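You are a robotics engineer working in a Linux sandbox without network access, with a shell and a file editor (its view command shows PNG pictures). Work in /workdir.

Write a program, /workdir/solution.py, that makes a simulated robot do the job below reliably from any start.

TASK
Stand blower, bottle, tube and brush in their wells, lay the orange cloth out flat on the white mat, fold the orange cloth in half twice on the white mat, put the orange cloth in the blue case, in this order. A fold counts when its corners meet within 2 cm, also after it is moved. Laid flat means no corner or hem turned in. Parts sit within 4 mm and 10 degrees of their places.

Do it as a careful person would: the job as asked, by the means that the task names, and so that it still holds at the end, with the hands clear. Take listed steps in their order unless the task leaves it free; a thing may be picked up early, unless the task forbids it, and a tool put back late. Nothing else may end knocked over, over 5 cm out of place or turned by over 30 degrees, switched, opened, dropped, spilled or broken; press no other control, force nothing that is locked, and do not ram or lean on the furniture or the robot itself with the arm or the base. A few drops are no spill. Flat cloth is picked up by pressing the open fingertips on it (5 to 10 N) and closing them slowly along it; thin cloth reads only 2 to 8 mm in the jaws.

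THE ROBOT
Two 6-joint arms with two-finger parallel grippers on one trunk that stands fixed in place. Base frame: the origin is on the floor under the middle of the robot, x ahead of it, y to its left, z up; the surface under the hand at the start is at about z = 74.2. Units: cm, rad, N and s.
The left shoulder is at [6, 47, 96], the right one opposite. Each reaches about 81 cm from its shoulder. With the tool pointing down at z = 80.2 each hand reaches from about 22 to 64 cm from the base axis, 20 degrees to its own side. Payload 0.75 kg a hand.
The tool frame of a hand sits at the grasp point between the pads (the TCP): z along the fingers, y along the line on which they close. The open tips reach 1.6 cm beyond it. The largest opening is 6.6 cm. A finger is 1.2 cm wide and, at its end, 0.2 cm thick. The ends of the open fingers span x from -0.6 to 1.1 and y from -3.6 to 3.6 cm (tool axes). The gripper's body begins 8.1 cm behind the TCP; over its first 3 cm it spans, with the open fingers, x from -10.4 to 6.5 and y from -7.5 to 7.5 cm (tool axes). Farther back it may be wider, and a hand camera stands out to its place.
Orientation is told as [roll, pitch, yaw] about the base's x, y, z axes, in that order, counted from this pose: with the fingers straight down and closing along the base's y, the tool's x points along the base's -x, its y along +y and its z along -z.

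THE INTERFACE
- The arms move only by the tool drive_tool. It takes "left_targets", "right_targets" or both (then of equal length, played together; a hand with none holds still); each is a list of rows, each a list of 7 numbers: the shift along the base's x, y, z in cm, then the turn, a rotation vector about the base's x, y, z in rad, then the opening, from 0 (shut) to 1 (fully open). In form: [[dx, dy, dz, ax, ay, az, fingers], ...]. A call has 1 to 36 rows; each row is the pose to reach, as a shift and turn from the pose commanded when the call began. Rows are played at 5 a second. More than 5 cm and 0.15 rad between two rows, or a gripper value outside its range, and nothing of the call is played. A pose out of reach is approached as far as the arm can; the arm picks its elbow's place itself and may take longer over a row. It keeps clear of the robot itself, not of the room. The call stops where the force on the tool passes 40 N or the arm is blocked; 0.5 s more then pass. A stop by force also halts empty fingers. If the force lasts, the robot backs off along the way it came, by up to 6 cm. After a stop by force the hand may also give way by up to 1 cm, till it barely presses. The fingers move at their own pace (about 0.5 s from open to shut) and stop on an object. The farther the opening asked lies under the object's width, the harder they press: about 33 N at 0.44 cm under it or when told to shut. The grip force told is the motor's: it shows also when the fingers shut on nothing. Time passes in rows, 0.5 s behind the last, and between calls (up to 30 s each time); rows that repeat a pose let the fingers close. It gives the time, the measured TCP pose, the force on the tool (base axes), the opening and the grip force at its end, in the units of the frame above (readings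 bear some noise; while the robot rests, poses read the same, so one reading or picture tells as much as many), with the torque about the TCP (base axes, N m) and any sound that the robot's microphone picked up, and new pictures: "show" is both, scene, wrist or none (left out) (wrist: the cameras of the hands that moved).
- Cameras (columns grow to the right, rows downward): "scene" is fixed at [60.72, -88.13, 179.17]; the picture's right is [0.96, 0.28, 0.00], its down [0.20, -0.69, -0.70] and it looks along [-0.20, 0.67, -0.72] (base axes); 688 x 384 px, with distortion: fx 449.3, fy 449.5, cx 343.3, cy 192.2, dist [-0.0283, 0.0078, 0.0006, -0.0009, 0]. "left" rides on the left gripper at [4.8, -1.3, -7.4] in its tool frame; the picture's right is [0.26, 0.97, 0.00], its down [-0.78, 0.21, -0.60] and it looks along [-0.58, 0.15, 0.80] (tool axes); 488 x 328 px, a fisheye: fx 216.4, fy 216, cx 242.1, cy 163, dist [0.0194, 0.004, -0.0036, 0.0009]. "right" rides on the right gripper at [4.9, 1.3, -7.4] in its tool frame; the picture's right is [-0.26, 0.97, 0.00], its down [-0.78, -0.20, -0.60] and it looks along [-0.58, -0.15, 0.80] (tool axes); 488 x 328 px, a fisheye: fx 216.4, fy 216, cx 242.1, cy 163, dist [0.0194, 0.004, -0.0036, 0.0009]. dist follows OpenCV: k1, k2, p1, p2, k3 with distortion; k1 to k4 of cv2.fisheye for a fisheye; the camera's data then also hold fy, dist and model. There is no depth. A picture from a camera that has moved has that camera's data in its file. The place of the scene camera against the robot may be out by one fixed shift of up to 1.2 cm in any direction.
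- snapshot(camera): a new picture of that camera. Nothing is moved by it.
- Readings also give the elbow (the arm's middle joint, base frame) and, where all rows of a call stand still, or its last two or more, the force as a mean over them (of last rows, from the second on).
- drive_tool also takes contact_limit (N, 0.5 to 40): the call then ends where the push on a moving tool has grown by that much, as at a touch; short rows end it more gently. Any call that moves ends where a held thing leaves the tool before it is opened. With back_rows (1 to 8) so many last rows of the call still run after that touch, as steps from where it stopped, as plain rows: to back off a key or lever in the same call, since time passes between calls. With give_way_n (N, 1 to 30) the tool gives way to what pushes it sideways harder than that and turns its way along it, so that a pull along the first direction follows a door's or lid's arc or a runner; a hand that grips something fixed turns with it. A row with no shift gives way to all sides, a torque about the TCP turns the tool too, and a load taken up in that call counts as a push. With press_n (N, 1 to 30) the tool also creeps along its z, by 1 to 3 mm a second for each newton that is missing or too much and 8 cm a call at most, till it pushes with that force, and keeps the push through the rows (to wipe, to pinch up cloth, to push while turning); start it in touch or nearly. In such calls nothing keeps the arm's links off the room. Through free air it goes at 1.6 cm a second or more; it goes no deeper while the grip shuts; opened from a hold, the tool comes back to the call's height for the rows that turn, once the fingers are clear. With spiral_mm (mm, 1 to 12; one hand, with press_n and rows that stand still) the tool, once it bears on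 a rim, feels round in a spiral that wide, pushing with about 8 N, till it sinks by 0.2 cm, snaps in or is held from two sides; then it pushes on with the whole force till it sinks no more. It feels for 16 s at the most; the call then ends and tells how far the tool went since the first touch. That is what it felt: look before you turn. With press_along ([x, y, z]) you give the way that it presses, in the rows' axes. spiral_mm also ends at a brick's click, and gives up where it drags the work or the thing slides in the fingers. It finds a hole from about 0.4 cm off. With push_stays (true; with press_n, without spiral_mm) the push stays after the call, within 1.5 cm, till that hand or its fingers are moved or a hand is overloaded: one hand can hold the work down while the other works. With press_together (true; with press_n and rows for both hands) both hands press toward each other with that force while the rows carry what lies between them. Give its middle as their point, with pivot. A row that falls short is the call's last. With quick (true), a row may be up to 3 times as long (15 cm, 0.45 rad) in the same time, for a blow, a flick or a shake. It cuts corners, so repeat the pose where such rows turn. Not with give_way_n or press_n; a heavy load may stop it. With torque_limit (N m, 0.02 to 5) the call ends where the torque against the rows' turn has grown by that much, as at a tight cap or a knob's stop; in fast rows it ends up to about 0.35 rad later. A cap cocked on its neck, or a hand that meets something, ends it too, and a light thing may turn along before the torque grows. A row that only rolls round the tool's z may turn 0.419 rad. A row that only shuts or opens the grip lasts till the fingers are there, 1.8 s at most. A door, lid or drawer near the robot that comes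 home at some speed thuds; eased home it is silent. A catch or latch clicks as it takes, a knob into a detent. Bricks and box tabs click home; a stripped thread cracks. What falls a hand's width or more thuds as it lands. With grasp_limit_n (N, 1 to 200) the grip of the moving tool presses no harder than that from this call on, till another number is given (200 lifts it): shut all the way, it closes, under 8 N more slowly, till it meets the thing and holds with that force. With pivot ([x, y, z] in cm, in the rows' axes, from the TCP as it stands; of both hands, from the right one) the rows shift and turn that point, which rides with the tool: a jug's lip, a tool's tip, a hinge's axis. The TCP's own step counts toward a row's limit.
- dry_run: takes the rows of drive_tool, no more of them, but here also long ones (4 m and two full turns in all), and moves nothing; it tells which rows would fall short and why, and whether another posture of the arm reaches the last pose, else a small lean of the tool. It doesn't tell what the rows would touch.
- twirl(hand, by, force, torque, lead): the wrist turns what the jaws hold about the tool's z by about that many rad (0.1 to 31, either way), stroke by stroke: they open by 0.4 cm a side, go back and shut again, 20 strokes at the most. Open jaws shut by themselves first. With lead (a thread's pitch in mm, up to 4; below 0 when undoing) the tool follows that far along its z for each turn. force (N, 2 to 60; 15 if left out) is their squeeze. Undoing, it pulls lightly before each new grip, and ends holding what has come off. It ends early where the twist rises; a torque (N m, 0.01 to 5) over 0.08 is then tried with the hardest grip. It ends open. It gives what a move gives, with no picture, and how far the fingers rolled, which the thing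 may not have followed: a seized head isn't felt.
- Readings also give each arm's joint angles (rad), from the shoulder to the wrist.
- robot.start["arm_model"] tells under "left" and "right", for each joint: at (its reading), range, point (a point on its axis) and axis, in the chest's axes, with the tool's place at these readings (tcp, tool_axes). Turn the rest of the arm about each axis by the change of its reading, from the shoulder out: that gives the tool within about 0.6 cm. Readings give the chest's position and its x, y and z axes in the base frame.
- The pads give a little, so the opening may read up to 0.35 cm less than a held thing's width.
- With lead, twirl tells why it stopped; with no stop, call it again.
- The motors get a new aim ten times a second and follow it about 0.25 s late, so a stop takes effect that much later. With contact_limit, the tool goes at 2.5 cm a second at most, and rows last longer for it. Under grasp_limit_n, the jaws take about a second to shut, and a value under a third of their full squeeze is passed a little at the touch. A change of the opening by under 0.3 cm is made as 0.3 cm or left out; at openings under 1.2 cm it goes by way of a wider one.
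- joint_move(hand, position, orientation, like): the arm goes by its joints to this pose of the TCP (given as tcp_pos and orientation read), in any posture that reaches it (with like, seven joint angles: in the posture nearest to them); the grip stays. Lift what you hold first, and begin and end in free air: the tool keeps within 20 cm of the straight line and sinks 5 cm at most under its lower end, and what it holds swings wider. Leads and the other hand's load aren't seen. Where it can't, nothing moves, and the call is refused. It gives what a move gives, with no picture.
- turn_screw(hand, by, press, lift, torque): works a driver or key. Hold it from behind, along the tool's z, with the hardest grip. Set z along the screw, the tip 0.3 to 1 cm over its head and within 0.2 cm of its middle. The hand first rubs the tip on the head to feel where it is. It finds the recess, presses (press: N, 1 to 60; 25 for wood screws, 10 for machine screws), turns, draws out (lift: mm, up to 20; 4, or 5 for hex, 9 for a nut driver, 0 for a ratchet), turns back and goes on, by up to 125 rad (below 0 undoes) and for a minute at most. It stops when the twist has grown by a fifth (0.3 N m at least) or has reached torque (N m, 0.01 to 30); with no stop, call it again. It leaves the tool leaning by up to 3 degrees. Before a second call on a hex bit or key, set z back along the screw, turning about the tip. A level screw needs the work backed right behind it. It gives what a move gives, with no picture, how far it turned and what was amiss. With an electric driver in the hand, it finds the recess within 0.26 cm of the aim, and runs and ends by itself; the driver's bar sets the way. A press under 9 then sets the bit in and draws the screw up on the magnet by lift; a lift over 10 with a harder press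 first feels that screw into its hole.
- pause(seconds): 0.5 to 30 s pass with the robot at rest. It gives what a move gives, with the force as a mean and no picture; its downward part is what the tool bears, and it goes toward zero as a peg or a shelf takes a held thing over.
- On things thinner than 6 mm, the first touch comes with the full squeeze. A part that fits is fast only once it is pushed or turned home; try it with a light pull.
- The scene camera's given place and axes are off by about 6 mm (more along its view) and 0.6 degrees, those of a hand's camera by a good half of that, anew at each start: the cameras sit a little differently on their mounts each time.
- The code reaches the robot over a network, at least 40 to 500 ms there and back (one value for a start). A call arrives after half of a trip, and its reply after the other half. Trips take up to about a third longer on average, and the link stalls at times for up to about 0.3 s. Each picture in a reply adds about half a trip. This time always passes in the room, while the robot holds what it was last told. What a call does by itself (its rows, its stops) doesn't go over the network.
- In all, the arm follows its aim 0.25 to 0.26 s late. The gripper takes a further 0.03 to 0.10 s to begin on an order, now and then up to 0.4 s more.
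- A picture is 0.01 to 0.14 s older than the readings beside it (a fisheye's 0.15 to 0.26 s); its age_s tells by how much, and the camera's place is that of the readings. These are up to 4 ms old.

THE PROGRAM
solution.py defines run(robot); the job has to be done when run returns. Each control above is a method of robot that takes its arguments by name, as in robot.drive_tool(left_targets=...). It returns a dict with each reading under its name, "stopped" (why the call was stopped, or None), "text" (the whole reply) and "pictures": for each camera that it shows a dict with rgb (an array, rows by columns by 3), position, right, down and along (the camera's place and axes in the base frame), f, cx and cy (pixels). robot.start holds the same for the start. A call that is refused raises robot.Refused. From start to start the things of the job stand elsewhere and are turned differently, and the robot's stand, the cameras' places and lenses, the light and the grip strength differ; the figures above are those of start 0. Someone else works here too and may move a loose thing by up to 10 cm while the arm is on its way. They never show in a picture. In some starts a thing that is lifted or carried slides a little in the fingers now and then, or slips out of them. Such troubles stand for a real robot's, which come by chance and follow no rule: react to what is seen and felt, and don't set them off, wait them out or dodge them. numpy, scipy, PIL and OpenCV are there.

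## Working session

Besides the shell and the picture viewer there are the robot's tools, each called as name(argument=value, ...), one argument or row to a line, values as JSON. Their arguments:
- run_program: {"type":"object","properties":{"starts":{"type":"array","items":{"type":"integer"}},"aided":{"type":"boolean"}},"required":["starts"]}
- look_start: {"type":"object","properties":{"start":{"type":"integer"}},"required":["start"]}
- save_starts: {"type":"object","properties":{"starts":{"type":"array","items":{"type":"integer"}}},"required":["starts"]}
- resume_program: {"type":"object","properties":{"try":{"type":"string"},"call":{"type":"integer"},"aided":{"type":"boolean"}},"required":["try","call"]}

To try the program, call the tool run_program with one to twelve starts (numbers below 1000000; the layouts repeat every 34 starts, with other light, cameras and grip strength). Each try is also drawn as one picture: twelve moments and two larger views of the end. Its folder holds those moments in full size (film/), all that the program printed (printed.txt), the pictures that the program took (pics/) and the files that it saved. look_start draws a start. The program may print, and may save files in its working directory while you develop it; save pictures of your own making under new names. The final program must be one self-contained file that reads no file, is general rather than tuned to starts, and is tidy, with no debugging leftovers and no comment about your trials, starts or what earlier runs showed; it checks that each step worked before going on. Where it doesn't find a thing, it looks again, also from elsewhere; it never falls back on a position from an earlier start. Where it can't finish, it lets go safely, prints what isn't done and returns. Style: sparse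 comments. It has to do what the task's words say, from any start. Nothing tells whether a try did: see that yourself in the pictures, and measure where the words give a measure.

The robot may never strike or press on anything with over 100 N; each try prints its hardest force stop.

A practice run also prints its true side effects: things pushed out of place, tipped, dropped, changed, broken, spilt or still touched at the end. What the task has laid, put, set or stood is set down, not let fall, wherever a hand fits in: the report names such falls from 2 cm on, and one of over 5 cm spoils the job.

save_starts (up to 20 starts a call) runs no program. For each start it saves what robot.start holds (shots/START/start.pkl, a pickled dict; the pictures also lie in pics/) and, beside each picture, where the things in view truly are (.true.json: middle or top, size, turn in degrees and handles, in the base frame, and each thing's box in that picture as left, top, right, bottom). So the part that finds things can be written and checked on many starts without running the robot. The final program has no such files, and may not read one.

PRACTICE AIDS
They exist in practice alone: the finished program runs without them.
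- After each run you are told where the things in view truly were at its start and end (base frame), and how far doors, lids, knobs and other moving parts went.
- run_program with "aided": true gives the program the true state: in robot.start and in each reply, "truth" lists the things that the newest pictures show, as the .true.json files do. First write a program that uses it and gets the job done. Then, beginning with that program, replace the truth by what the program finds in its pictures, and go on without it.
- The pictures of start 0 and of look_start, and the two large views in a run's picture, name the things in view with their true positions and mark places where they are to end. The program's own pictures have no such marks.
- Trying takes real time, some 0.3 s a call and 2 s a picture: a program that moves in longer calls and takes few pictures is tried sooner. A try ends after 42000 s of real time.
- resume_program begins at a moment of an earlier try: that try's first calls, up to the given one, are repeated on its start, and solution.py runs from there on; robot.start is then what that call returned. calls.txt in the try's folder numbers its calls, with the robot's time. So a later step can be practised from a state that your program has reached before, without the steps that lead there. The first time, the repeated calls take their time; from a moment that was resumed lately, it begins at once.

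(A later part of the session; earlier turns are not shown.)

View /workdir/v/a.png

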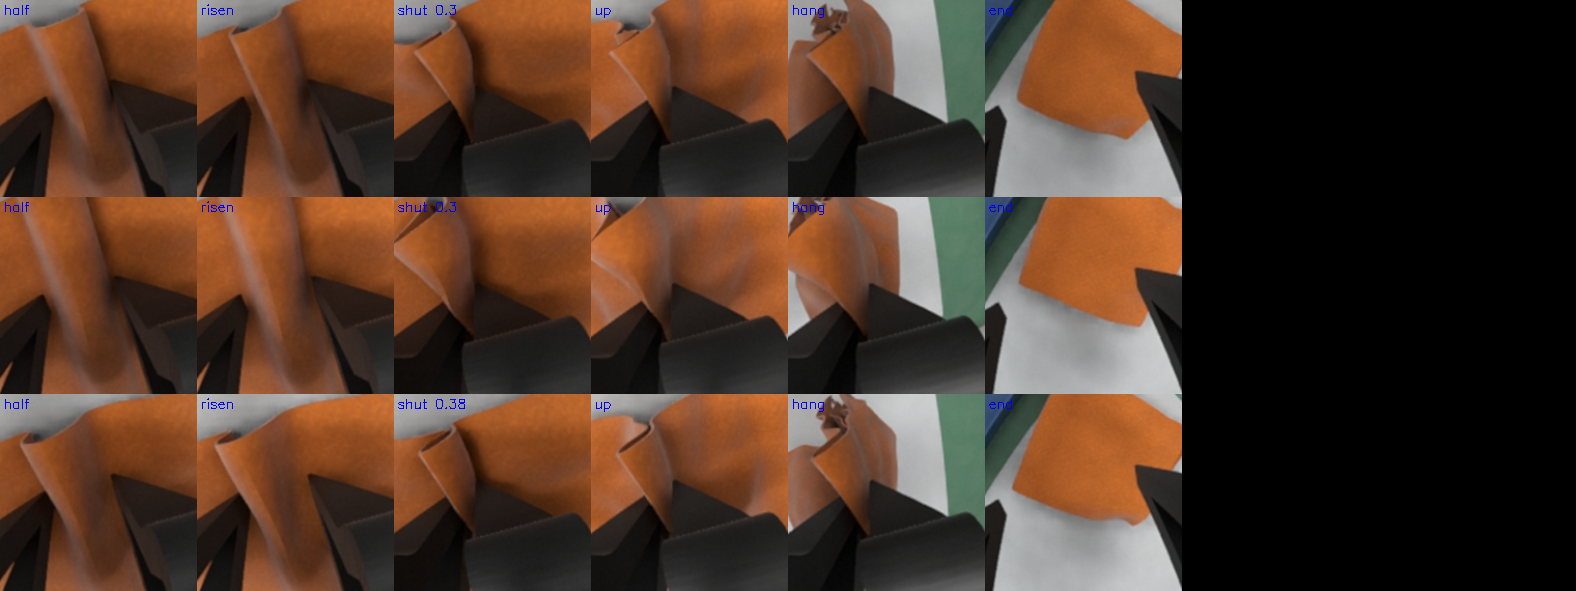

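```bash
cd /workdir && grep -h "true\|down mid\|hang mid" runs/045_start3/log.txt runs/056_start3/log.txt | cut -c1-200 | head; tail -3 runs/045_start3/log.txt | cut -c1-300
cat >> dev.py <<'EOF'
def topview(c,arm,p,tag,n=8):
    v=c.look_at(arm,p,24); g=Grid(p,13,26/196); im=np.nan_to_num(g.draw(v,v.rgb.astype(np.float32),MAT_Z+.3)).clip(0,255).astype(np.uint8)[::-1,::-1].copy()
    SNAPS.append(im); sheet(SNAPS,'sheet.png',n,1)
EOF
cat > e38.py <<'EOF'
def run(robot):
    e=Exp(robot,'/workdir/runs/029_start3/packed'); V=popq(); log('SEEN 0 VARIANT',V)
    def body(c):
        c.outline=Still(); R=c.right; H=np.pi/2; o=cc(c)
        m=at_height([o[:,0].mean()+V.get('hem',3.5),o[:,1].mean()+V.get('shift',0.2)],MAT_Z)
        g=Grip(m,H,V.get('w',6.5)); assert c.can_take(R,g)
        o0=gather(c,R,g,V.get('press',9),V['stop'],V.get('rise',0)); v=heading(H-V.get('slant',0))
        def go(*w,lean=0,**k): c.draw({R:[(m+y*v+z*UP+[13*v[0],0,0],g.closing) for y,z in w]},step=1.5,leans={R:lean*heading(H)},**k)
        c.draw({R:[(m+6*UP,H)]},step=1.5); log(' up',R.opening,(cc(c)-o0)[:,1])
        go((6,20),rest=4); rel(c,'hang')
        go((5,18),(1,12),(-4,8.5),(-10,5)); go((-13.5,2),lean=.5)
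        c.release({R:-3*v+2.5*UP},{R:.5*heading(H)}); rel(c,'free')
        topview(c,R,np.array(truth(c,'cloth')['centre']),'end')
    record(e.c,robot,body)
EOF
sed -i "s/; tiny(c,'risen',arm)//; s/; tiny(c,'half',arm)//" dev.py
echo '[{"stop":3.0,"rise":1.8,"hem":2.0},{"stop":2.5,"rise":1.2,"hem":2.0,"w":5.0},{"stop":4.0,"rise":1.2,"hem":2.0}]' > queue.json; ./build.sh e38.py
```

```text
   true mid [46.17  5.81] 0:(14.3 -15.1 0.3) 1:(14.8 14.2 0.5) 2:(-14.7 15.1 0.4) 3:(-14.5 -14.3 0.1) pairs [29.3  29.51 29.5  28.81 41.87 40.95] [] top 75.1
   true mid [46.07  5.61] 0:(14.4 -14.8 0.3) 1:(14.8 14.4 0.5) 2:(-14.8 14.9 0.4) 3:(-14.5 -14.5 0.1) pairs [29.3  29.6  29.5  28.9  41.72 41.23] [] top 75.1
  hang mid [22.09  2.68] 0:(0.7 -14.8 2.9) 1:(0.1 14.5 3.9) 2:(-1.3 14.8 3.9) 3:(0.5 -14.4 3.5) pairs [29.32  1.43 29.26  0.75 29.68 28.91] [(0.25, 16.5), (0.25, 17.6)] top 92.8
  down mid [29.52  2.51] 0:(0.5 -15.1 0.1) 1:(-0.0 14.8 0.1) 2:(-0.6 14.9 0.3) 3:(0.2 -14.6 0.1) pairs [29.9   0.66 29.51  0.67 30.12 29.3 ] [(0.25, 16.5), (0.25, 17.4)] top 76.8
   true mid [29.39  2.53] 0:(0.5 -15.1 0.1) 1:(-0.1 14.7 0.1) 2:(-0.6 14.9 0.3) 3:(0.2 -14.6 0.1) pairs [29.81  0.57 29.51  0.58 30.02 29.3 ] [] top 75.8
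  hang mid [35.12  8.46] 0:(-0.2 -10.9 0.1) 1:(-4.5 8.1 0.1) 2:(1.8 1.4 5.8) 3:(3.0 1.4 6.8) pairs [19.48 10.82  1.56 14.37 13.7  12.08] [(0.82, 32.2)] top 94.7
  down mid [32.99  4.08] 0:(1.9 -8.6 0.1) 1:(-1.2 11.5 0.1) 2:(-1.3 -1.3 0.1) 3:(0.6 -1.5 0.1) pairs [20.34 12.8   1.91  7.22  7.97 13.12] [(0.82, 32.3)] top 78.6
   true mid [32.99  4.11] 0:(2.0 -8.7 0.1) 1:(-1.3 11.4 0.1) 2:(-1.3 -1.3 0.1) 3:(0.6 -1.6 0.1) pairs [20.37 12.7   1.92  7.24  8.1  13.14] [] top 78.4
   true mid [35.67 13.71] 0:(9.8 8.4 0.1) 1:(-6.4 7.2 0.1) 2:(-3.0 -10.6 0.1) 3:(-0.5 -5.1 0.1) pairs [16.25 18.02  6.04 16.98 22.91 13.55] [] top 77.1
   true mid [48.19  6.71] 0:(7.3 17.3 0.1) 1:(-9.4 4.0 0.1) 2:(3.2 -16.8 0.5) 3:(-1.1 -4.5 0.1) pairs [21.41 24.24 12.94 23.46 34.35 11.88] [] top 77.0
    raise Trouble("the cloth does not come right")
<run_path>.Trouble: the cloth does not come right
```

resume_program(
  try="045_start3",
  call=405,
  aided=true,
)

```text
start 3: the program ran to its end; ended at 742 s after 24 calls; force stops 0; side effects: none; picture: runs/064_start3/film.png
truly, at the start (base frame, cm): black air blower middle [65.7, 27.0, 79.4], turned -166.0 degrees; white spray bottle middle [56.9, 35.1, 79.1], turned 154.0 degrees; yellow swab tube middle [44.6, 55.5, 78.2], turned 93.0 degrees; red keyboard brush middle [54.5, 29.1, 78.6], turned -87.0 degrees; orange cloth middle [31.4, 35.8, 75.7], its own corners [[27.6, 35.3, 74.1], [34.2, 29.2, 74.1], [34.2, 30.2, 76.7], [34.9, 48.3, 74.2]], 24% lying open; white mat top [43.5, 6.0, 74.2], turned -90.0 degrees; blue case top [37.0, -27.5, 74.4], turned -90.0 degrees; blue case middle [40.2, -27.5, 75.5], turned -90.0 degrees
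truly, at the end (base frame, cm): black air blower middle [51.3, -19.9, 79.8], turned 75.0 degrees; white spray bottle middle [51.5, -26.3, 79.5], turned 95.0 degrees; yellow swab tube middle [51.3, -31.6, 78.6], turned 29.0 degrees; red keyboard brush middle [51.4, -36.6, 79.0], turned -137.0 degrees; orange cloth middle [34.2, -4.7, 75.1], its own corners [[27.8, 3.3, 74.4], [26.1, -0.1, 74.5], [25.1, -0.5, 74.9], [26.5, -0.9, 74.4]], 27% lying open; white mat top [43.5, 6.0, 74.2], turned -90.0 degrees; blue case top [36.8, -27.9, 74.4], turned -90.0 degrees; blue case middle [40.0, -27.9, 75.5], turned -90.0 degrees
```

resume_program(
  try="045_start3",
  call=405,
  aided=true,
)

```text
start 3: the program ran to its end; ended at 737 s after 20 calls; force stops 0; side effects: none; picture: runs/065_start3/film.png
truly, at the start (base frame, cm): black air blower middle [65.7, 27.0, 79.4], turned -166.0 degrees; white spray bottle middle [56.9, 35.1, 79.1], turned 154.0 degrees; yellow swab tube middle [44.6, 55.5, 78.2], turned 93.0 degrees; red keyboard brush middle [54.5, 29.1, 78.6], turned -87.0 degrees; orange cloth middle [31.4, 35.8, 75.7], its own corners [[27.6, 35.3, 74.1], [34.2, 29.2, 74.1], [34.2, 30.2, 76.7], [34.9, 48.3, 74.2]], 24% lying open; white mat top [43.5, 6.0, 74.2], turned -90.0 degrees; blue case top [37.0, -27.5, 74.4], turned -90.0 degrees; blue case middle [40.2, -27.5, 75.5], turned -90.0 degrees
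truly, at the end (base frame, cm): black air blower middle [51.3, -19.9, 79.8], turned 75.0 degrees; white spray bottle middle [51.5, -26.3, 79.5], turned 95.0 degrees; yellow swab tube middle [51.3, -31.6, 78.6], turned 29.0 degrees; red keyboard brush middle [51.4, -36.6, 79.0], turned -137.0 degrees; orange cloth middle [32.3, -0.9, 75.7], its own corners [[27.1, -9.8, 74.3], [29.0, 15.4, 74.6], [26.7, 1.6, 74.3], [29.8, 2.3, 75.6]], 27% lying open; white mat top [43.5, 6.0, 74.2], turned -90.0 degrees; blue case top [36.8, -27.9, 74.4], turned -90.0 degrees; blue case middle [40.0, -27.9, 75.5], turned -90.0 degrees
```

resume_program(
  try="045_start3",
  call=405,
  aided=true,
)

```text
start 3: the program ran to its end; ended at 737 s after 20 calls; force stops 0; side effects: none; picture: runs/066_start3/film.png
truly, at the start (base frame, cm): black air blower middle [65.7, 27.0, 79.4], turned -166.0 degrees; white spray bottle middle [56.9, 35.1, 79.1], turned 154.0 degrees; yellow swab tube middle [44.6, 55.5, 78.2], turned 93.0 degrees; red keyboard brush middle [54.5, 29.1, 78.6], turned -87.0 degrees; orange cloth middle [31.4, 35.8, 75.7], its own corners [[27.6, 35.3, 74.1], [34.2, 29.2, 74.1], [34.2, 30.2, 76.7], [34.9, 48.3, 74.2]], 24% lying open; white mat top [43.5, 6.0, 74.2], turned -90.0 degrees; blue case top [37.0, -27.5, 74.4], turned -90.0 degrees; blue case middle [40.2, -27.5, 75.5], turned -90.0 degrees
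truly, at the end (base frame, cm): black air blower middle [51.3, -19.9, 79.8], turned 75.0 degrees; white spray bottle middle [51.5, -26.3, 79.5], turned 95.0 degrees; yellow swab tube middle [51.3, -31.6, 78.6], turned 29.0 degrees; red keyboard brush middle [51.4, -36.6, 79.0], turned -137.0 degrees; orange cloth middle [32.2, -1.4, 75.5], its own corners [[24.2, -4.3, 74.3], [28.9, 12.1, 74.3], [20.5, -5.2, 74.5], [27.8, 1.9, 75.2]], 33% lying open; white mat top [43.5, 6.0, 74.2], turned -90.0 degrees; blue case top [36.8, -27.9, 74.4], turned -90.0 degrees; blue case middle [40.0, -27.9, 75.5], turned -90.0 degrees
```

```bash
cd /workdir && python3 many.py 3
```

```text
runs/064_start3
SEEN 0 VARIANT {'stop': 3.0, 'rise': 1.8, 'hem': 2.0}
 half 2.95 0.24 [-1.8 -1.9 11.4] [ 2.6 -1.4 -1.7  2.6]
 risen 0.64 [ 0.2 -0.2 -1.6] [ 2.  -1.8 -2.2  1.9]
 shut 0.33 0.9 [ 2.1  3.8 -0.2] [ 1.8 -3.9 -4.4  3.2]
 up 0.33 [ 3.  -5.6 -6.   5.4]
hang mid [28.44  9.46] 0:(0.8 -0.1 5.2) 1:(0.6 -0.2 8.7) 2:(-1.2 1.3 9.4) 3:(-0.4 -1.0 8.6) pairs [3.51 2.45 2.56 3.72 4.86 1.28] [(0.33, 32.7)] top 96.8
free mid [26.27  0.51] 0:(1.4 2.8 0.2) 1:(-0.3 -0.5 0.3) 2:(-1.3 -0.9 0.7) 3:(0.1 -1.4 0.2) pairs [3.8  1.15 1.54 4.4  4.69 0.9 ] [] top 76.5
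runs/065_start3
SEEN 0 VARIANT {'stop': 2.5, 'rise': 1.2, 'hem': 2.0, 'w': 5.0}
 half 2.55 0.27 [-3.3 -3.8  9.9] [ 1.8  0.  -1.2  1.8]
 risen 0.38 [0.5 0.8 0.7] [ 1.5  0.  -1.9  1.5]
 shut 0.2 0.32 [1.3 1.5 1.5] [ 1.5  0.  -2.5  1.5]
 up 0.2 [ 1.5  0.  -4.9  3.6]
hang mid [28.57  7.16] 0:(-1.2 -16.0 0.1) 1:(0.6 10.2 0.1) 2:(-1.2 2.7 8.0) 3:(1.7 3.1 6.8) pairs [26.26 11.04  3.16 20.45 20.3   9.82] [(0.2, 32.2)] top 95.8
free mid [28.04  2.43] 0:(-1.0 -12.2 0.1) 1:(0.9 13.0 0.4) 2:(-1.4 -0.8 0.1) 3:(1.7 -0.1 1.4) pairs [25.27 13.99  3.43 12.47 11.41 13.16] [] top 79.0
runs/066_start3
SEEN 0 VARIANT {'stop': 4.0, 'rise': 1.2, 'hem': 2.0}
 half 3.95 0.24 [-1.6 -2.9  7.9] [ 1.8 -1.  -1.2  1.8]
 risen 0.78 [-1.3 -1.8 -2.1] [ 1.6 -1.1 -1.5  1.6]
 shut 0.9 0.78 [-0.2 -0.7  0.5] [ 1.6 -3.3 -3.8  1.6]
 up 0.88 [ 1.6 -3.9 -6.2  3.2]
hang mid [26.49  6.01] 0:(-1.7 -10.1 0.1) 1:(-0.1 7.2 0.1) 2:(-0.5 -0.2 9.6) 3:(2.3 3.0 6.9) pairs [17.37 12.05  4.97 15.21 13.77  8.4 ] [(0.88, 33.1)] top 96.0
free mid [25.24  1.18] 0:(-1.1 -5.4 0.1) 1:(3.6 11.0 0.1) 2:(-4.8 -6.3 0.3) 3:(2.5 0.8 1.0) pairs [17.06 19.23 10.21  7.23  3.81 10.3 ] [] top 78.0
```

View /workdir/v/a.png

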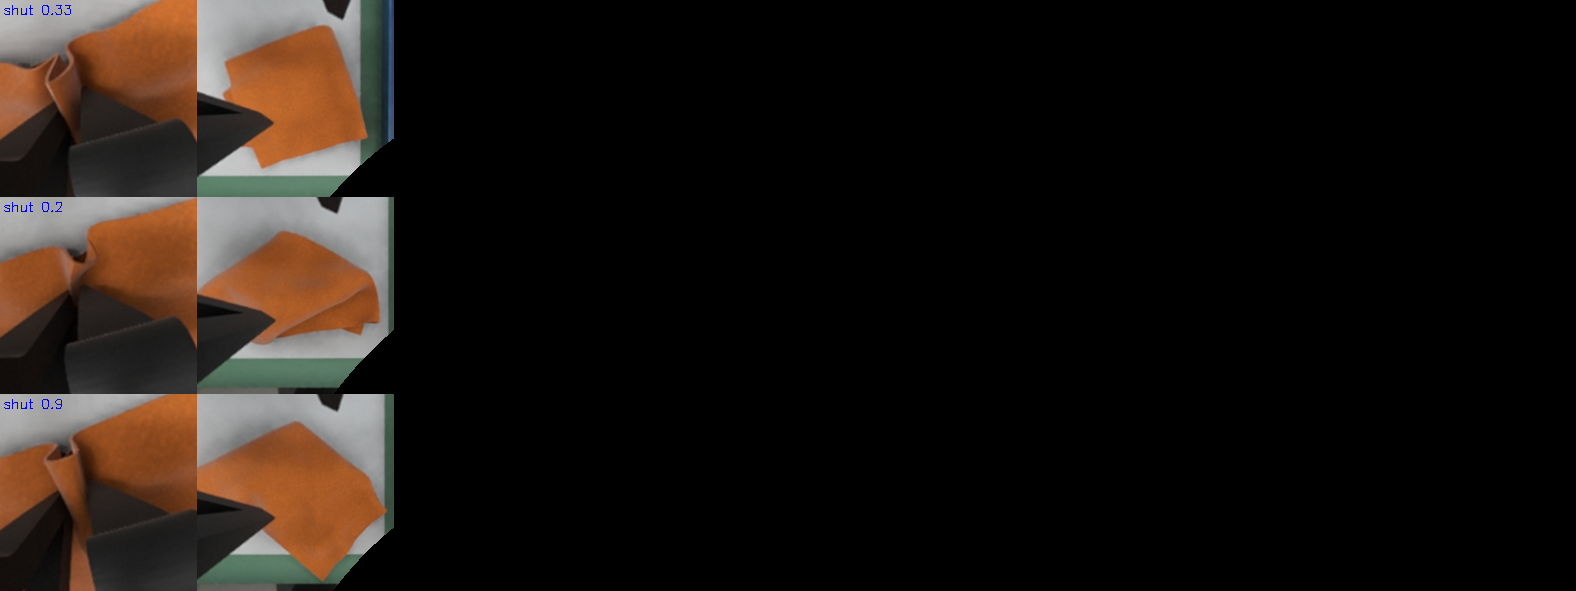

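```bash
cd /workdir && cat >> dev.py <<'EOF'
def wide(c,tag,arm,n=6):
    im=c.look(arm).rgb[0:250,90:400]; im=cv2.resize(im,(260,210),interpolation=cv2.INTER_AREA); cv2.putText(im,tag,(3,14),0,.45,(0,0,255),1); SNAPS.append(im); sheet(SNAPS,'sheet.png',n,1)
EOF
cat > e39.py <<'EOF'
def run(robot):
    e=Exp(robot,'/workdir/runs/029_start3/packed'); V=popq(); log('SEEN 0 VARIANT',V)
    def body(c):
        c.outline=Still(); A,B=c.arms; H=np.pi/2; o=o0=cc(c); u,v=heading(0),heading(H)
        hem=at_height([o[:,0].mean(),o[:,1].mean()+V.get('shift',0)],MAT_Z)
        g=Grip(hem+V.get('a',7)*u,H,6.5,lean=-V.get('lean',.25)*u); assert c.can_take(A,g)
        w=V.get('w',3.5); R=attitude(0,V.get('tilt',.8),H)
        def at(x,z): return finger_pose(hem+x*u+z*UP,R,1,w)
        log('gap',hands_gap(g.pose,at(1.2,0)),c.room(at(-2,0)),B.reaches(at(-2,0),at(1.2,0),at(0,20)),g.pose[1][:,2])
        c.touch_down({A:g},9); sh=np.r_[np.linspace(0,1,6)[1:],1]
        c.bear_down({A:[(np.zeros(3),(g.width+(V.get('stop',2.6)-g.width)*s)/6.6) for s in sh]},9,grasp_limit_n=200)
        log(' half',A.opening,A.tip-g.point,(cc(c)-o0)[:,1]); hem=hem+((A.tip-g.point)@v)*v
        c.go(B,at(-3,16),at(-2.5,3),grip=w/6.6); c.go(B,at(-2,.8),step=1); c.land([B],2)
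        low=lambda: B.pose[0]+B.pose[1]@(TIP+[0,B.opening/2,0])-hem
        log(' landed',low(),B.force); wide(c,'front',A); wide(c,'front',B)
        way=at_height(V.get('d',1.2)*u-low(),0.)
        c.bear_down({B:[(s*way,B.grip) for s in sh]},2); log(' in',low(),B.force,(cc(c)-o0)[:,1]); wide(c,'in',A); wide(c,'in',B)
        c.fingers({B:0.},rows=4,grasp_limit_n=200); c.call('pause',seconds=.5); log(' shut',B.opening,low(),(cc(c)-o0)[:,1]); wide(c,f'shut {B.opening}',A); wide(c,'shut',B)
        c.go(A,(A.pose[0]+6*UP+2*u,A.pose[1]),step=1.5); c.park(A)
        m=at_height(B.tip,MAT_Z); s=heading(H-V.get('slant',0))
        def go(*w,**k): c.go(B,*[(m+y*s+z*UP+[13*s[0],0,0]-R@TIP,R) for y,z in w],step=1.5,**k)
        c.go(B,(m+8*UP-R@TIP,R),step=1.5); log(' up',B.opening,(cc(c)-o0)[:,1]); wide(c,'up',B)
        go((6,23),rest=4); rel(c,'hang'); wide(c,'hang',B)
        go((5,20),(1,14),(-4,10),(-10,5.5)); go((-13.5,1.5)); rel(c,'down'); wide(c,'down',B)
        c.fingers({B:.25}); c.go(B,(B.pose[0]-4*u+UP,R),(B.pose[0]-4*u+8*UP,R),step=1); rel(c,'free')
        topview(c,B,np.array(truth(c,'cloth')['centre']),'end',6)
    record(e.c,robot,body)
EOF
echo '[{}]' > queue.json; ./build.sh e39.py
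```

```text
(no output)
```

resume_program(
  try="045_start3",
  call=405,
  aided=true,
)

```text
start 3: the program ran to its end; ended at 749 s after 32 calls; force stops 0; side effects: none; picture: runs/067_start3/film.png
truly, at the start (base frame, cm): black air blower middle [65.7, 27.0, 79.4], turned -166.0 degrees; white spray bottle middle [56.9, 35.1, 79.1], turned 154.0 degrees; yellow swab tube middle [44.6, 55.5, 78.2], turned 93.0 degrees; red keyboard brush middle [54.5, 29.1, 78.6], turned -87.0 degrees; orange cloth middle [31.4, 35.8, 75.7], its own corners [[27.6, 35.3, 74.1], [34.2, 29.2, 74.1], [34.2, 30.2, 76.7], [34.9, 48.3, 74.2]], 24% lying open; white mat top [43.5, 6.0, 74.2], turned -90.0 degrees; blue case top [37.0, -27.5, 74.4], turned -90.0 degrees; blue case middle [40.2, -27.5, 75.5], turned -90.0 degrees
truly, at the end (base frame, cm): black air blower middle [51.3, -19.9, 79.8], turned 75.0 degrees; white spray bottle middle [51.5, -26.3, 79.5], turned 95.0 degrees; yellow swab tube middle [51.3, -31.6, 78.6], turned 29.0 degrees; red keyboard brush middle [51.4, -36.6, 79.0], turned -137.0 degrees; orange cloth middle [36.2, 1.9, 74.7], its own corners [[29.7, -11.9, 74.3], [30.1, 15.3, 74.3], [29.7, 15.6, 74.8], [29.5, -11.1, 74.4]], 46% lying open; white mat top [43.5, 6.0, 74.2], turned -90.0 degrees; blue case top [36.8, -27.9, 74.4], turned -90.0 degrees; blue case middle [40.0, -27.9, 75.5], turned -90.0 degrees
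```

```bash
cd /workdir && python3 many.py 1
```

```text
runs/067_start3
SEEN 0 VARIANT {}
gap 3.52 -3.85 True [-0.25  0.   -0.97]
 half 2.6 [ 0.33 -0.44  0.37] [ 0.7 -1.9 -2.   0.7]
 landed [-2.69 -0.19  7.26] [0.7 1.4 1.5]
 in [-2.68 -0.14  7.27] [-0.4 -0.3  1.4] [ 0.7 -1.9 -2.   0.7]
 shut 0.0 [-1.34 -0.1   8.52] [ 0.7 -1.9 -2.   0.7]
 up 0.0 [ 0.7 -1.9 -2.   0.7]
hang mid [29.64  2.03] 0:(-0.1 -13.9 0.1) 1:(0.4 13.3 0.1) 2:(-0.1 13.6 0.6) 3:(-0.2 -13.1 0.2) pairs [27.2   0.71 26.7   0.83 27.5  26.41] [(0.0, 25.5)] top 77.3
down mid [29.64  2.03] 0:(-0.1 -13.9 0.1) 1:(0.4 13.3 0.1) 2:(-0.1 13.6 0.6) 3:(-0.2 -13.1 0.2) pairs [27.2   0.71 26.7   0.83 27.5  26.41] [(0.0, 25.3)] top 77.3
free mid [29.64  2.03] 0:(-0.1 -13.9 0.1) 1:(0.4 13.3 0.1) 2:(-0.1 13.6 0.6) 3:(-0.2 -13.1 0.2) pairs [27.2   0.71 26.7   0.83 27.5  26.41] [] top 77.3
```

View /workdir/v/a.png

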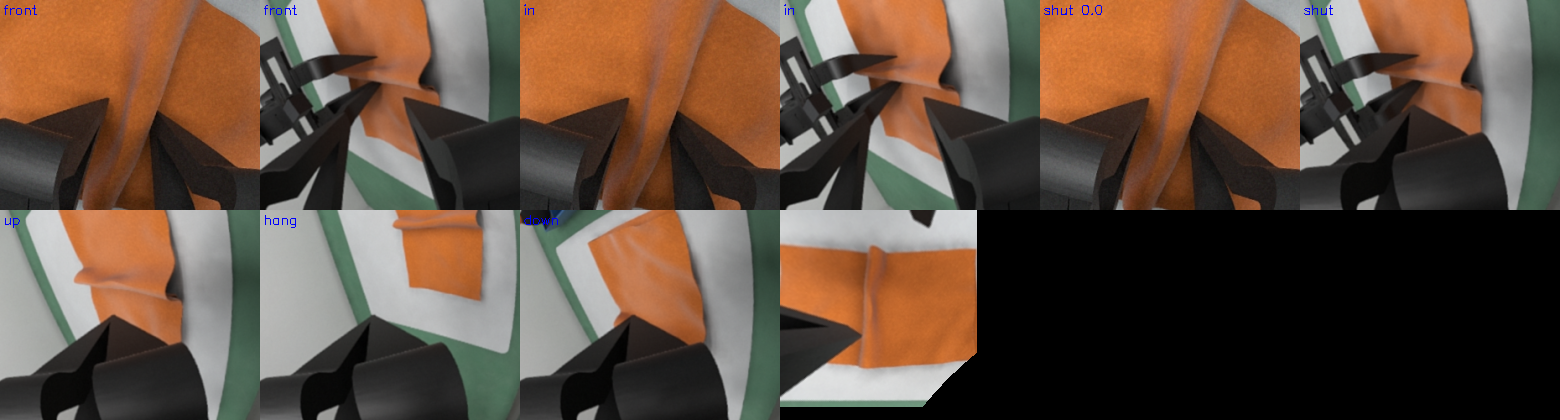

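```bash
cd /workdir && grep -n -i "short\|clear\|itself" runs/067_start3/calls.txt | tail -5 | cut -c1-300; cat > t.py <<'EOF'
from lib import *
c=restore(Job,None,'runs/029_start3/packed'); H=np.pi/2
R=attitude(0,.8,H); print('stopped at',c.room(finger_pose(np.array([26.8,2.3,MAT_Z+7.26]),R,1,3.5)))
for tilt in (.5,.6,.7,.8,.9):
    R=attitude(0,tilt,H)
    print(tilt,[(x,round(c.room(finger_pose(np.array([x,2.3,MAT_Z]),R,1,3.5)),1)) for x in (28,30,32,34,36,38)])
for y in (-2.5,2.5,7.5):
  for x in (34,38,42):
    R=attitude(0,.8,H); print(x,y,[(round(c.right.reach(p),1),c.right.reaches(p)) for p in (finger_pose(np.array([x,y+dy,MAT_Z+z]),R,1,3.5) for dy,z in ((0,0),(0,22),(4,22),(-13,2)))])
EOF
python3 t.py | sed 's/np.float64//g'
```

```text
stopped at 0.6932575579952527
0.5 [(28, (-0.0)), (30, (0.4)), (32, (2.4)), (34, (3.5)), (36, (4.5)), (38, (6.0))]
0.6 [(28, (-1.2)), (30, (-0.4)), (32, (1.6)), (34, (2.1)), (36, (3.3)), (38, (5.0))]
0.7 [(28, (-2.5)), (30, (-1.2)), (32, (0.6)), (34, (0.6)), (36, (2.3)), (38, (3.6))]
0.8 [(28, (-3.8)), (30, (-1.8)), (32, (-1.1)), (34, (-0.6)), (36, (1.4)), (38, (1.7))]
0.9 [(28, (-4.2)), (30, (-2.8)), (32, (-2.8)), (34, (-1.4)), (36, (-0.3)), (38, (-0.3))]
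34 -2.5 [((47.3), True), ((49.8), True), ((53.4), True), ((35.0), True)]
38 -2.5 [((48.7), True), ((51.1), True), ((54.7), True), ((36.9), True)]
42 -2.5 [((50.3), True), ((52.7), True), ((56.2), True), ((39.1), True)]
34 2.5 [((52.0), True), ((54.3), True), ((58.0), True), ((39.6), True)]
38 2.5 [((53.3), True), ((55.6), True), ((59.2), False), ((41.2), True)]
42 2.5 [((54.8), True), ((57.0), True), ((60.5), False), ((43.2), True)]
34 7.5 [((56.8), True), ((58.9), False), ((62.7), False), ((44.3), True)]
38 7.5 [((58.0), False), ((60.1), False), ((63.7), False), ((45.7), True)]
42 7.5 [((59.4), False), ((61.4), False), ((65.0), False), ((47.5), True)]
```

```bash
cd /workdir && cp -r src src_bak5 && python3 - <<'EOF'
p='src/g_fold.py'; s=open(p).read()
s=s.replace('''to lie, within easy reach of the right hand."""
        return max(-17.4, self.mat.local([29.8, 0.0])[0])''','''to lie, with room for a leaning hand before them."""
        return self.mat.local([STAND_X + 20.5, 0.0])[0]''')
open(p,'w').write(s)
EOF
cat > e39.py <<'EOF'
def run(robot):
    e=Exp(robot,'/workdir/runs/029_start3/packed'); V=popq(); log('SEEN 0 VARIANT',V)
    def body(c):
        c.cloth_at=c.mat.point(2,0); c.first_fold(c.see_cloth()); ol=c.see_cloth(32); rel(c,'half'); log('CALL',c.ncalls)
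        nr,fr,fl,nl=ol.quad(); B=c.right; v=unit(nl-nr); u=np.cross(v,UP); H=np.pi/2; o0=cc(c); hem=(nr+nl)/2
        g=Grip(hem+V.get('a',3.5)*u,bearing(v),6.5); A=next(a for a in c.arms[::-1] if c.can_take(a,g))
        w=V.get('w',4.2); R=attitude(bearing(u),V.get('tilt',.78),H)
        def at(x,z,w=w): return finger_pose(hem+x*u+z*UP,R,1,w)
        log(A.name,hem,o0.mean(0),c.room(at(-1.2,0.4)),B.reaches(at(-2,0),at(1.2,0),at(0,20)))
        c.touch_down({A:g},9); sh=np.r_[np.linspace(0,1,6)[1:],1]
        c.bear_down({A:[(np.zeros(3),(g.width+(V.get('stop',3.0)-g.width)*s)/6.6) for s in sh]},9,grasp_limit_n=200)
        log(' half',A.opening,A.tip-g.point,(cc(c)-o0)[:,1]); hem=hem+((A.tip-g.point)@v)*v
        c.go(A,(A.pose[0]+7*UP,A.pose[1]),step=1.5); log(' off',(cc(c)-o0)[:,1],truth(c,'cloth')['top_z']); c.take_turn(B)
        c.go(B,at(-1,10),at(-1.5,3),grip=w/6.6); c.lower(B,at(-1.2,0),(1.2,.4))
        low=lambda: B.pose[0]+B.pose[1]@(TIP+[0,B.opening/2,0])-hem
        log(' landed',low(),B.force); wide(c,'front',B); d=V.get('d',1.3)
        c.go(B,at(d,.4),step=.6); log(' in',low(),B.force,(cc(c)-o0)[:,1]); wide(c,'in',B)
        c.go(B,at(d+.3,2.0),step=.6); wide(c,'lifted',B)
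        c.follow({B:[at(d+.3+.3*s,2+.5*s,w*(1-s)) for s in np.linspace(0,1,7)[1:]]},{B:0.},rest=2,grasp_limit_n=200); c.call('pause',seconds=.5); log(' shut',B.opening,low(),(cc(c)-o0)[:,1],(cc(c)-o0)[:,0]); wide(c,f'shut {B.opening}',B)
        m=at_height(B.tip,MAT_Z); s=heading(H-V.get('slant',0))
        def go(*w,**k): c.go(B,*[(m+y*s+z*UP+[13*s[0],0,0]-R@TIP,R) for y,z in w],step=1.5,**k)
        c.go(B,(m+8*UP-R@TIP,R),step=1.5); log(' up',B.opening,(cc(c)-o0)[:,1]); wide(c,'up',B)
        go((3,23),rest=4); rel(c,'hang'); wide(c,'hang',B); snap(c,'hang')
        go((2.5,19),(-1,14),(-5,10),(-10,5.5)); go((-13.5,1.5)); rel(c,'down'); wide(c,'down',B)
        c.fingers({B:.2}); c.go(B,(B.pose[0]-2.5*u+1.5*UP,R),(B.pose[0]-3*u+8*UP,R),step=1); rel(c,'free')
        topview(c,B,np.array(truth(c,'cloth')['centre']),'end',6)
    record(e.c,robot,body)
EOF
cat >> dev.py <<'EOF'
def snap(c,tag,*arms):
    v=c.scene(); t=truth(c,'cloth'); p=np.array(t['centre']) if t else c.cloth_at
    u=v.project(p).astype(int); im=cv2.copyMakeBorder(v.rgb,100,100,100,100,0)[u[1]+45:u[1]+150,u[0]+35:u[0]+165]
    im=cv2.resize(im,(260,210),interpolation=cv2.INTER_CUBIC); cv2.putText(im,f'{len(NOTES)} {tag}',(5,20),0,.6,(255,255,0),2); SNAPS.append(im); sheet(SNAPS,"sheet.png",6,1)
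    for a in arms: wide(c,tag,a)
EOF
echo '[{}]' > queue.json; ./build.sh e39.py
```

```text
(no output)
```

resume_program(
  try="045_start3",
  call=388,
  aided=true,
)

```text
start 3: the program ran to its end; ended at 755 s after 54 calls; force stops 0; side effects: none; picture: runs/068_start3/film.png
truly, at the start (base frame, cm): black air blower middle [65.7, 27.0, 79.4], turned -166.0 degrees; white spray bottle middle [56.9, 35.1, 79.1], turned 154.0 degrees; yellow swab tube middle [44.6, 55.5, 78.2], turned 93.0 degrees; red keyboard brush middle [54.5, 29.1, 78.6], turned -87.0 degrees; orange cloth middle [31.4, 35.8, 75.7], its own corners [[27.6, 35.3, 74.1], [34.2, 29.2, 74.1], [34.2, 30.2, 76.7], [34.9, 48.3, 74.2]], 24% lying open; white mat top [43.5, 6.0, 74.2], turned -90.0 degrees; blue case top [37.0, -27.5, 74.4], turned -90.0 degrees; blue case middle [40.2, -27.5, 75.5], turned -90.0 degrees
truly, at the end (base frame, cm): black air blower middle [51.3, -19.9, 79.8], turned 75.0 degrees; white spray bottle middle [51.5, -26.3, 79.5], turned 95.0 degrees; yellow swab tube middle [51.3, -31.6, 78.6], turned 29.0 degrees; red keyboard brush middle [51.4, -36.6, 79.0], turned -137.0 degrees; orange cloth middle [41.0, -4.6, 75.0], its own corners [[30.8, -2.4, 74.4], [31.5, -0.6, 74.3], [30.6, 0.5, 74.6], [37.7, -13.6, 75.5]], 31% lying open; white mat top [43.5, 6.0, 74.2], turned -90.0 degrees; blue case top [36.8, -27.9, 74.4], turned -90.0 degrees; blue case middle [40.0, -27.9, 75.5], turned -90.0 degrees
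```

```bash
cd /workdir && python3 many.py 1
```

```text
runs/068_start3
SEEN 0 VARIANT {}
SEEN 0 666.5 area 852 True (1.0, 75.1) 0:0.89*3 1:0.87*0 2:0.81*1 3:0.73*2
  closing None [(0.25, 17.6), (0.23, 17.8)]
  pinched mid [46.12  5.86] 0:(13.1 -15.0 0.2) 1:(12.8 14.5 0.4) 2:(-13.1 15.0 0.4) 3:(-12.7 -14.5 0.1) pairs [29.5  25.9  29.5  25.81 39.83 38.62] [(0.25, 17.8), (0.23,
  hang mid [30.29  2.76] 0:(0.5 -14.8 2.8) 1:(0.6 14.4 4.1) 2:(-1.3 14.8 4.2) 3:(0.2 -14.4 3.5) pairs [29.23  1.94 29.25  0.86 29.69 28.81] [(0.25, 18.2), (0.23, 18.1)] t
SEEN 1 697.0 area 431 True (0.52, 75.8) 0:0.74*0 1:0.83 2:0.70 3:0.91*2
half mid [38.04  2.21] 0:(0.6 -15.1 0.1) 1:(-0.2 14.7 0.1) 2:(-0.9 14.9 0.4) 3:(0.5 -14.6 0.1) pairs [29.71  0.73 29.53  0.54 30.04 29.21] [] top 75.8
CALL [18]
right [37.23  2.21 74.2 ] [38.04  2.21 74.38] 1.49 True
 half 2.85 [0.64 0.34 0.46] [ 2.5 -1.6 -1.9  2.7]
 off [ 2.4 -1.7 -2.1  2.5] 77.3
 landed [-1.29  0.13  0.46] [-1.6 -4.1  1.9]
 in [ 1.2  -0.09  0.35] [-2.5 -4.2  1.8] [ 2.4 -1.7 -2.1  2.5]
 shut 0.23 [ 1.72 -0.11  2.35] [ 1.6 -1.2 -1.5  1.8] [-1.3 -1.1 -1.2 -1.3]
 up 0.23 [ 4.4 -4.2 -3.9  4.8]
hang mid [30.89  4.03] 0:(-1.0 0.2 13.4) 1:(0.6 -0.3 12.4) 2:(-0.2 0.2 13.7) 3:(0.6 -0.2 14.4) pairs [1.95 1.61 1.14 1.93 0.85 2.  ] [(0.23, 32.8)] top 98.5
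down mid [32.57 -4.14] 0:(-1.9 1.8 0.2) 1:(-1.1 3.3 0.2) 2:(-2.0 4.3 0.4) 3:(4.9 -9.4 1.1) pairs [ 1.7   1.36 15.36 13.13  2.51 14.07] [(0.23, 32.9)] top 77.3
free mid [32.54 -3.97] 0:(-1.9 1.6 0.2) 1:(-1.2 3.4 0.1) 2:(-2.1 4.5 0.4) 3:(5.0 -9.6 1.3) pairs [ 1.93  1.45 15.81 13.2   2.91 14.45] [(1.35, 0.1)] top 77.2
```

View /workdir/v/a.png

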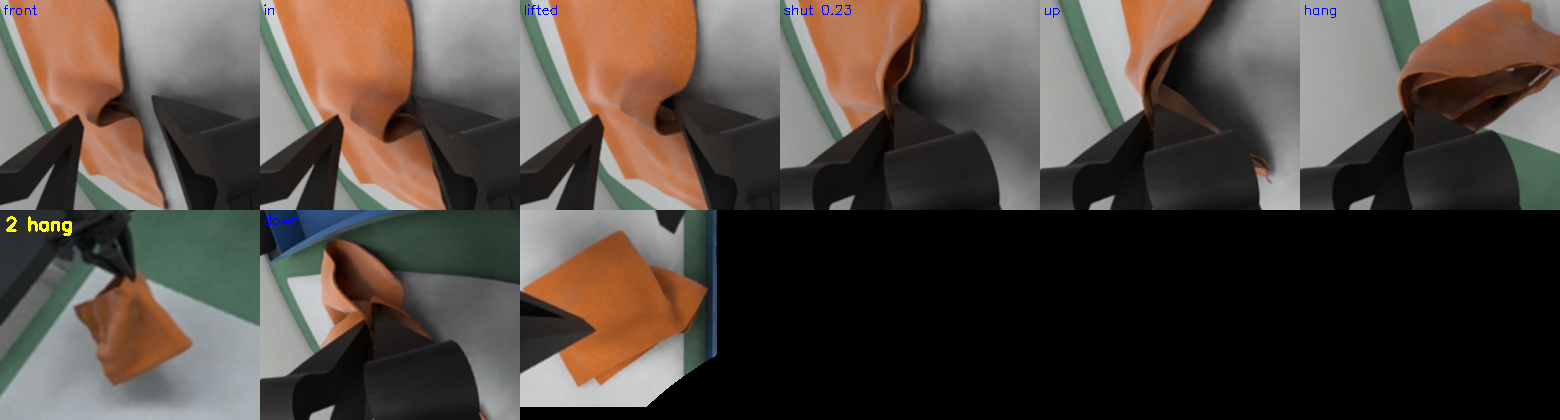

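```bash
cd /workdir && python3 - <<'EOF'
s=open('e39.py').read()
a=s.index("        m=at_height(B.tip,MAT_Z)"); b=s.index("        topview")
s=s[:a]+'''        A=c.left; far=(fr+fl)/2-V.get('far',2.0)*u+.5*drift; g=Grip(far,bearing(v)+V.get('flip',0)*np.pi,4.5); assert c.can_take(A,g); p,RA=g.pose; log('gap',hands_gap(g.pose,B.pose),RA[:,2])
        c.go(A,(p+10*UP+2*u,RA),(p+4*UP,RA),grip=4.5/6.6); c.lower(A,g.pose,(1.5,.6)); wide(c,'far',A); c.fingers({A:0.},rows=4,grasp_limit_n=200); c.call('pause',seconds=.5); log(' far',A.opening,A.tip-far); wide(c,f'far {A.opening}',A)
        first=at_height(A.tip,MAT_Z); span=.98*at_height(B.tip-A.tip,0.); turn=V.get('turn',.6)-bearing(u); way=-heading(V.get('turn',.6)+H); end=np.array([47,5,MAT_Z])
        def go(*w,**k):
            c.move({A:[A.hand(p+z*UP,g.closing+s*turn) for p,z,s,e in w],B:[(p+rot(UP*s*turn)@(span-R@TIP)+(z+e)*UP,rot(UP*s*turn)@R) for p,z,s,e in w]},step=1.5,**k); log('   gap',hands_gap(A.pose,B.pose))
        go((first,16,0,1.7)); rel(c,'up'); go((end-19*way,16.5,1,1.7),rest=4); rel(c,'hang'); wide(c,'hang',B); snap(c,'hang')
        go(*[(end-back*way,z,1,e) for back,z,e in ((17.5,13.5,1.7),(13.5,10.5,1.7),(4,4,1.2),(0,1.0,.3))]); rel(c,'down'); wide(c,'down',B)
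        c.fingers({B:.2,A:.3}); out=-heading(V.get('turn',.6)); R2=B.pose[1]; RA=A.pose[1]
        c.move({B:[(B.pose[0]+2.5*out+1.5*UP,R2),(B.pose[0]+3*out+8*UP,R2)],A:[(A.pose[0]+3.5*way,RA),(A.pose[0]+3.5*way+8*UP,RA)]},step=1); rel(c,'free')
'''+s[b:]
s=s.replace("hem=hem+((A.tip-g.point)@v)*v","drift=((A.tip-g.point)@v)*v; hem=hem+drift").replace("; wide(c,'front',B)","").replace("; wide(c,'lifted',B)","").replace("V.get('a',3.5)","V.get('a',5.5)").replace("V.get('stop',3.0)","V.get('stop',2.7)")
open('e40.py','w').write(s)
EOF
sed -i "s/if not l.startswith('  down')/if not l.startswith(('  down','  closing','  pinched','  hang'))/" many.py
echo '[{}]' > queue.json; ./build.sh e40.py
```

```text
(no output)
```

resume_program(
  try="045_start3",
  call=388,
  aided=true,
)

```text
start 3: the program ran to its end; ended at 777 s after 54 calls; force stops 0; side effects: ck cloth is still touched; picture: runs/069_start3/film.png
truly, at the start (base frame, cm): black air blower middle [65.7, 27.0, 79.4], turned -166.0 degrees; white spray bottle middle [56.9, 35.1, 79.1], turned 154.0 degrees; yellow swab tube middle [44.6, 55.5, 78.2], turned 93.0 degrees; red keyboard brush middle [54.5, 29.1, 78.6], turned -87.0 degrees; orange cloth middle [31.4, 35.8, 75.7], its own corners [[27.6, 35.3, 74.1], [34.2, 29.2, 74.1], [34.2, 30.2, 76.7], [34.9, 48.3, 74.2]], 24% lying open; white mat top [43.5, 6.0, 74.2], turned -90.0 degrees; blue case top [37.0, -27.5, 74.4], turned -90.0 degrees; blue case middle [40.2, -27.5, 75.5], turned -90.0 degrees
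truly, at the end (base frame, cm): black air blower middle [51.3, -19.9, 79.8], turned 75.0 degrees; white spray bottle middle [51.5, -26.3, 79.5], turned 95.0 degrees; yellow swab tube middle [51.3, -31.6, 78.6], turned 29.0 degrees; red keyboard brush middle [51.4, -36.6, 79.0], turned -137.0 degrees; orange cloth middle [40.7, 5.8, 74.9], its own corners [[33.2, 7.8, 74.3], [31.0, 10.9, 74.3], [30.3, 10.6, 74.8], [32.8, 6.0, 74.6]], 27% lying open; white mat top [43.5, 6.0, 74.2], turned -90.0 degrees; blue case top [36.8, -27.9, 74.4], turned -90.0 degrees; blue case middle [40.0, -27.9, 75.5], turned -90.0 degrees
FAILED OutOfReach('the left hand cannot reach [49.  3. 77.]')
```

```bash
cd /workdir && python3 many.py 1
```

```text
runs/069_start3
SEEN 0 VARIANT {}
SEEN 0 666.5 area 852 True (1.0, 75.1) 0:0.91*3 1:0.74*0 2:0.76*1 3:0.76*2
SEEN 1 697.2 area 431 True (0.5, 75.8) 0:0.64*0 1:0.80 2:0.81 3:0.78*2
half mid [38.22  2.38] 0:(0.5 -15.1 0.1) 1:(-0.0 14.7 0.1) 2:(-0.6 15.0 0.4) 3:(0.2 -14.5 0.1) pairs [29.8   0.73 29.51  0.67 30.12 29.2 ] [] top 75.8
CALL [18]
right [37.36  2.37 74.2 ] [38.22  2.38 74.38] 1.81 True
 half 2.7 [0.19 0.42 0.5 ] [ 3.  -2.4 -2.7  3.1]
 off [ 2.5 -2.7 -3.   2.5] 77.4
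 landed [-1.26 -0.    0.26] [-1.  -1.4  1. ]
 in [1.17 0.05 0.55] [-3.1 -5.   1.5] [ 2.5 -2.7 -3.   2.5]
 shut 0.23 [ 1.89 -0.16  2.28] [ 2.4 -2.7 -2.8  2.4] [-1.5 -2.  -2.1 -1.4]
gap 1.81 [ 0.41  0.   -0.91]
 far 0.33 [ 0.01 -0.04  0.57]
   gap 3.73
up mid [37.19  1.23] 0:(2.3 -3.9 5.3) 1:(-1.4 2.4 5.4) 2:(-2.4 4.6 6.3) 3:(1.5 -3.2 6.1) pairs [7.31 2.58 8.72 1.33 9.76 6.35] [(0.33, 6.9), (0.23, 32.6)] top 93.5
   gap 6.01
hang mid [26.24 12.63] 0:(3.0 -1.6 5.6) 1:(-1.3 1.0 6.1) 2:(-3.5 1.9 7.1) 3:(2.0 -1.4 6.6) pairs [5.05 2.58 6.43 1.43 7.53 4.11] [(0.33, 6.5), (0.23, 33.0)] top 94.3
   gap 6.48
down mid [31.72  9.13] 0:(1.4 -0.9 0.1) 1:(-0.8 1.9 0.1) 2:(-1.4 1.6 0.5) 3:(0.9 -2.7 0.4) pairs [3.56 0.78 4.88 1.89 3.77 4.91] [(0.33, 7.1), (0.23, 33.3)] top 77.6
FAILED 776.5 ^^^^^^^^^^^^^^^^^^^^^^^^^^^^^^^^^^^^^^^^^^^^^^^^^^^^^^
  File "solution.py", line 611, in move
    return self.follow(paths, grips, rest, **options)
           ~~~~~~~~~~~^^^^^^^^^^^^^^^^^^^^^^^^^^^^^^^
  File "solution.py", line 587, in follow
    plans = {arm: arm.rows([path[i] for i in part], openings[arm][part]) for arm, path in paths.items()}
                  ~~~~~~~~^^^^^^^^^^^^^^^^^^^^^^^^^^^^^^^^^^^^^^^^^^^^^^
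  File "solution.py", line 538, in rows
    raise OutOfReach(f"the {self.name} hand cannot reach {np.round(p)}")
<run_path>.OutOfReach: the left hand cannot reach [49.  3. 77.]
```

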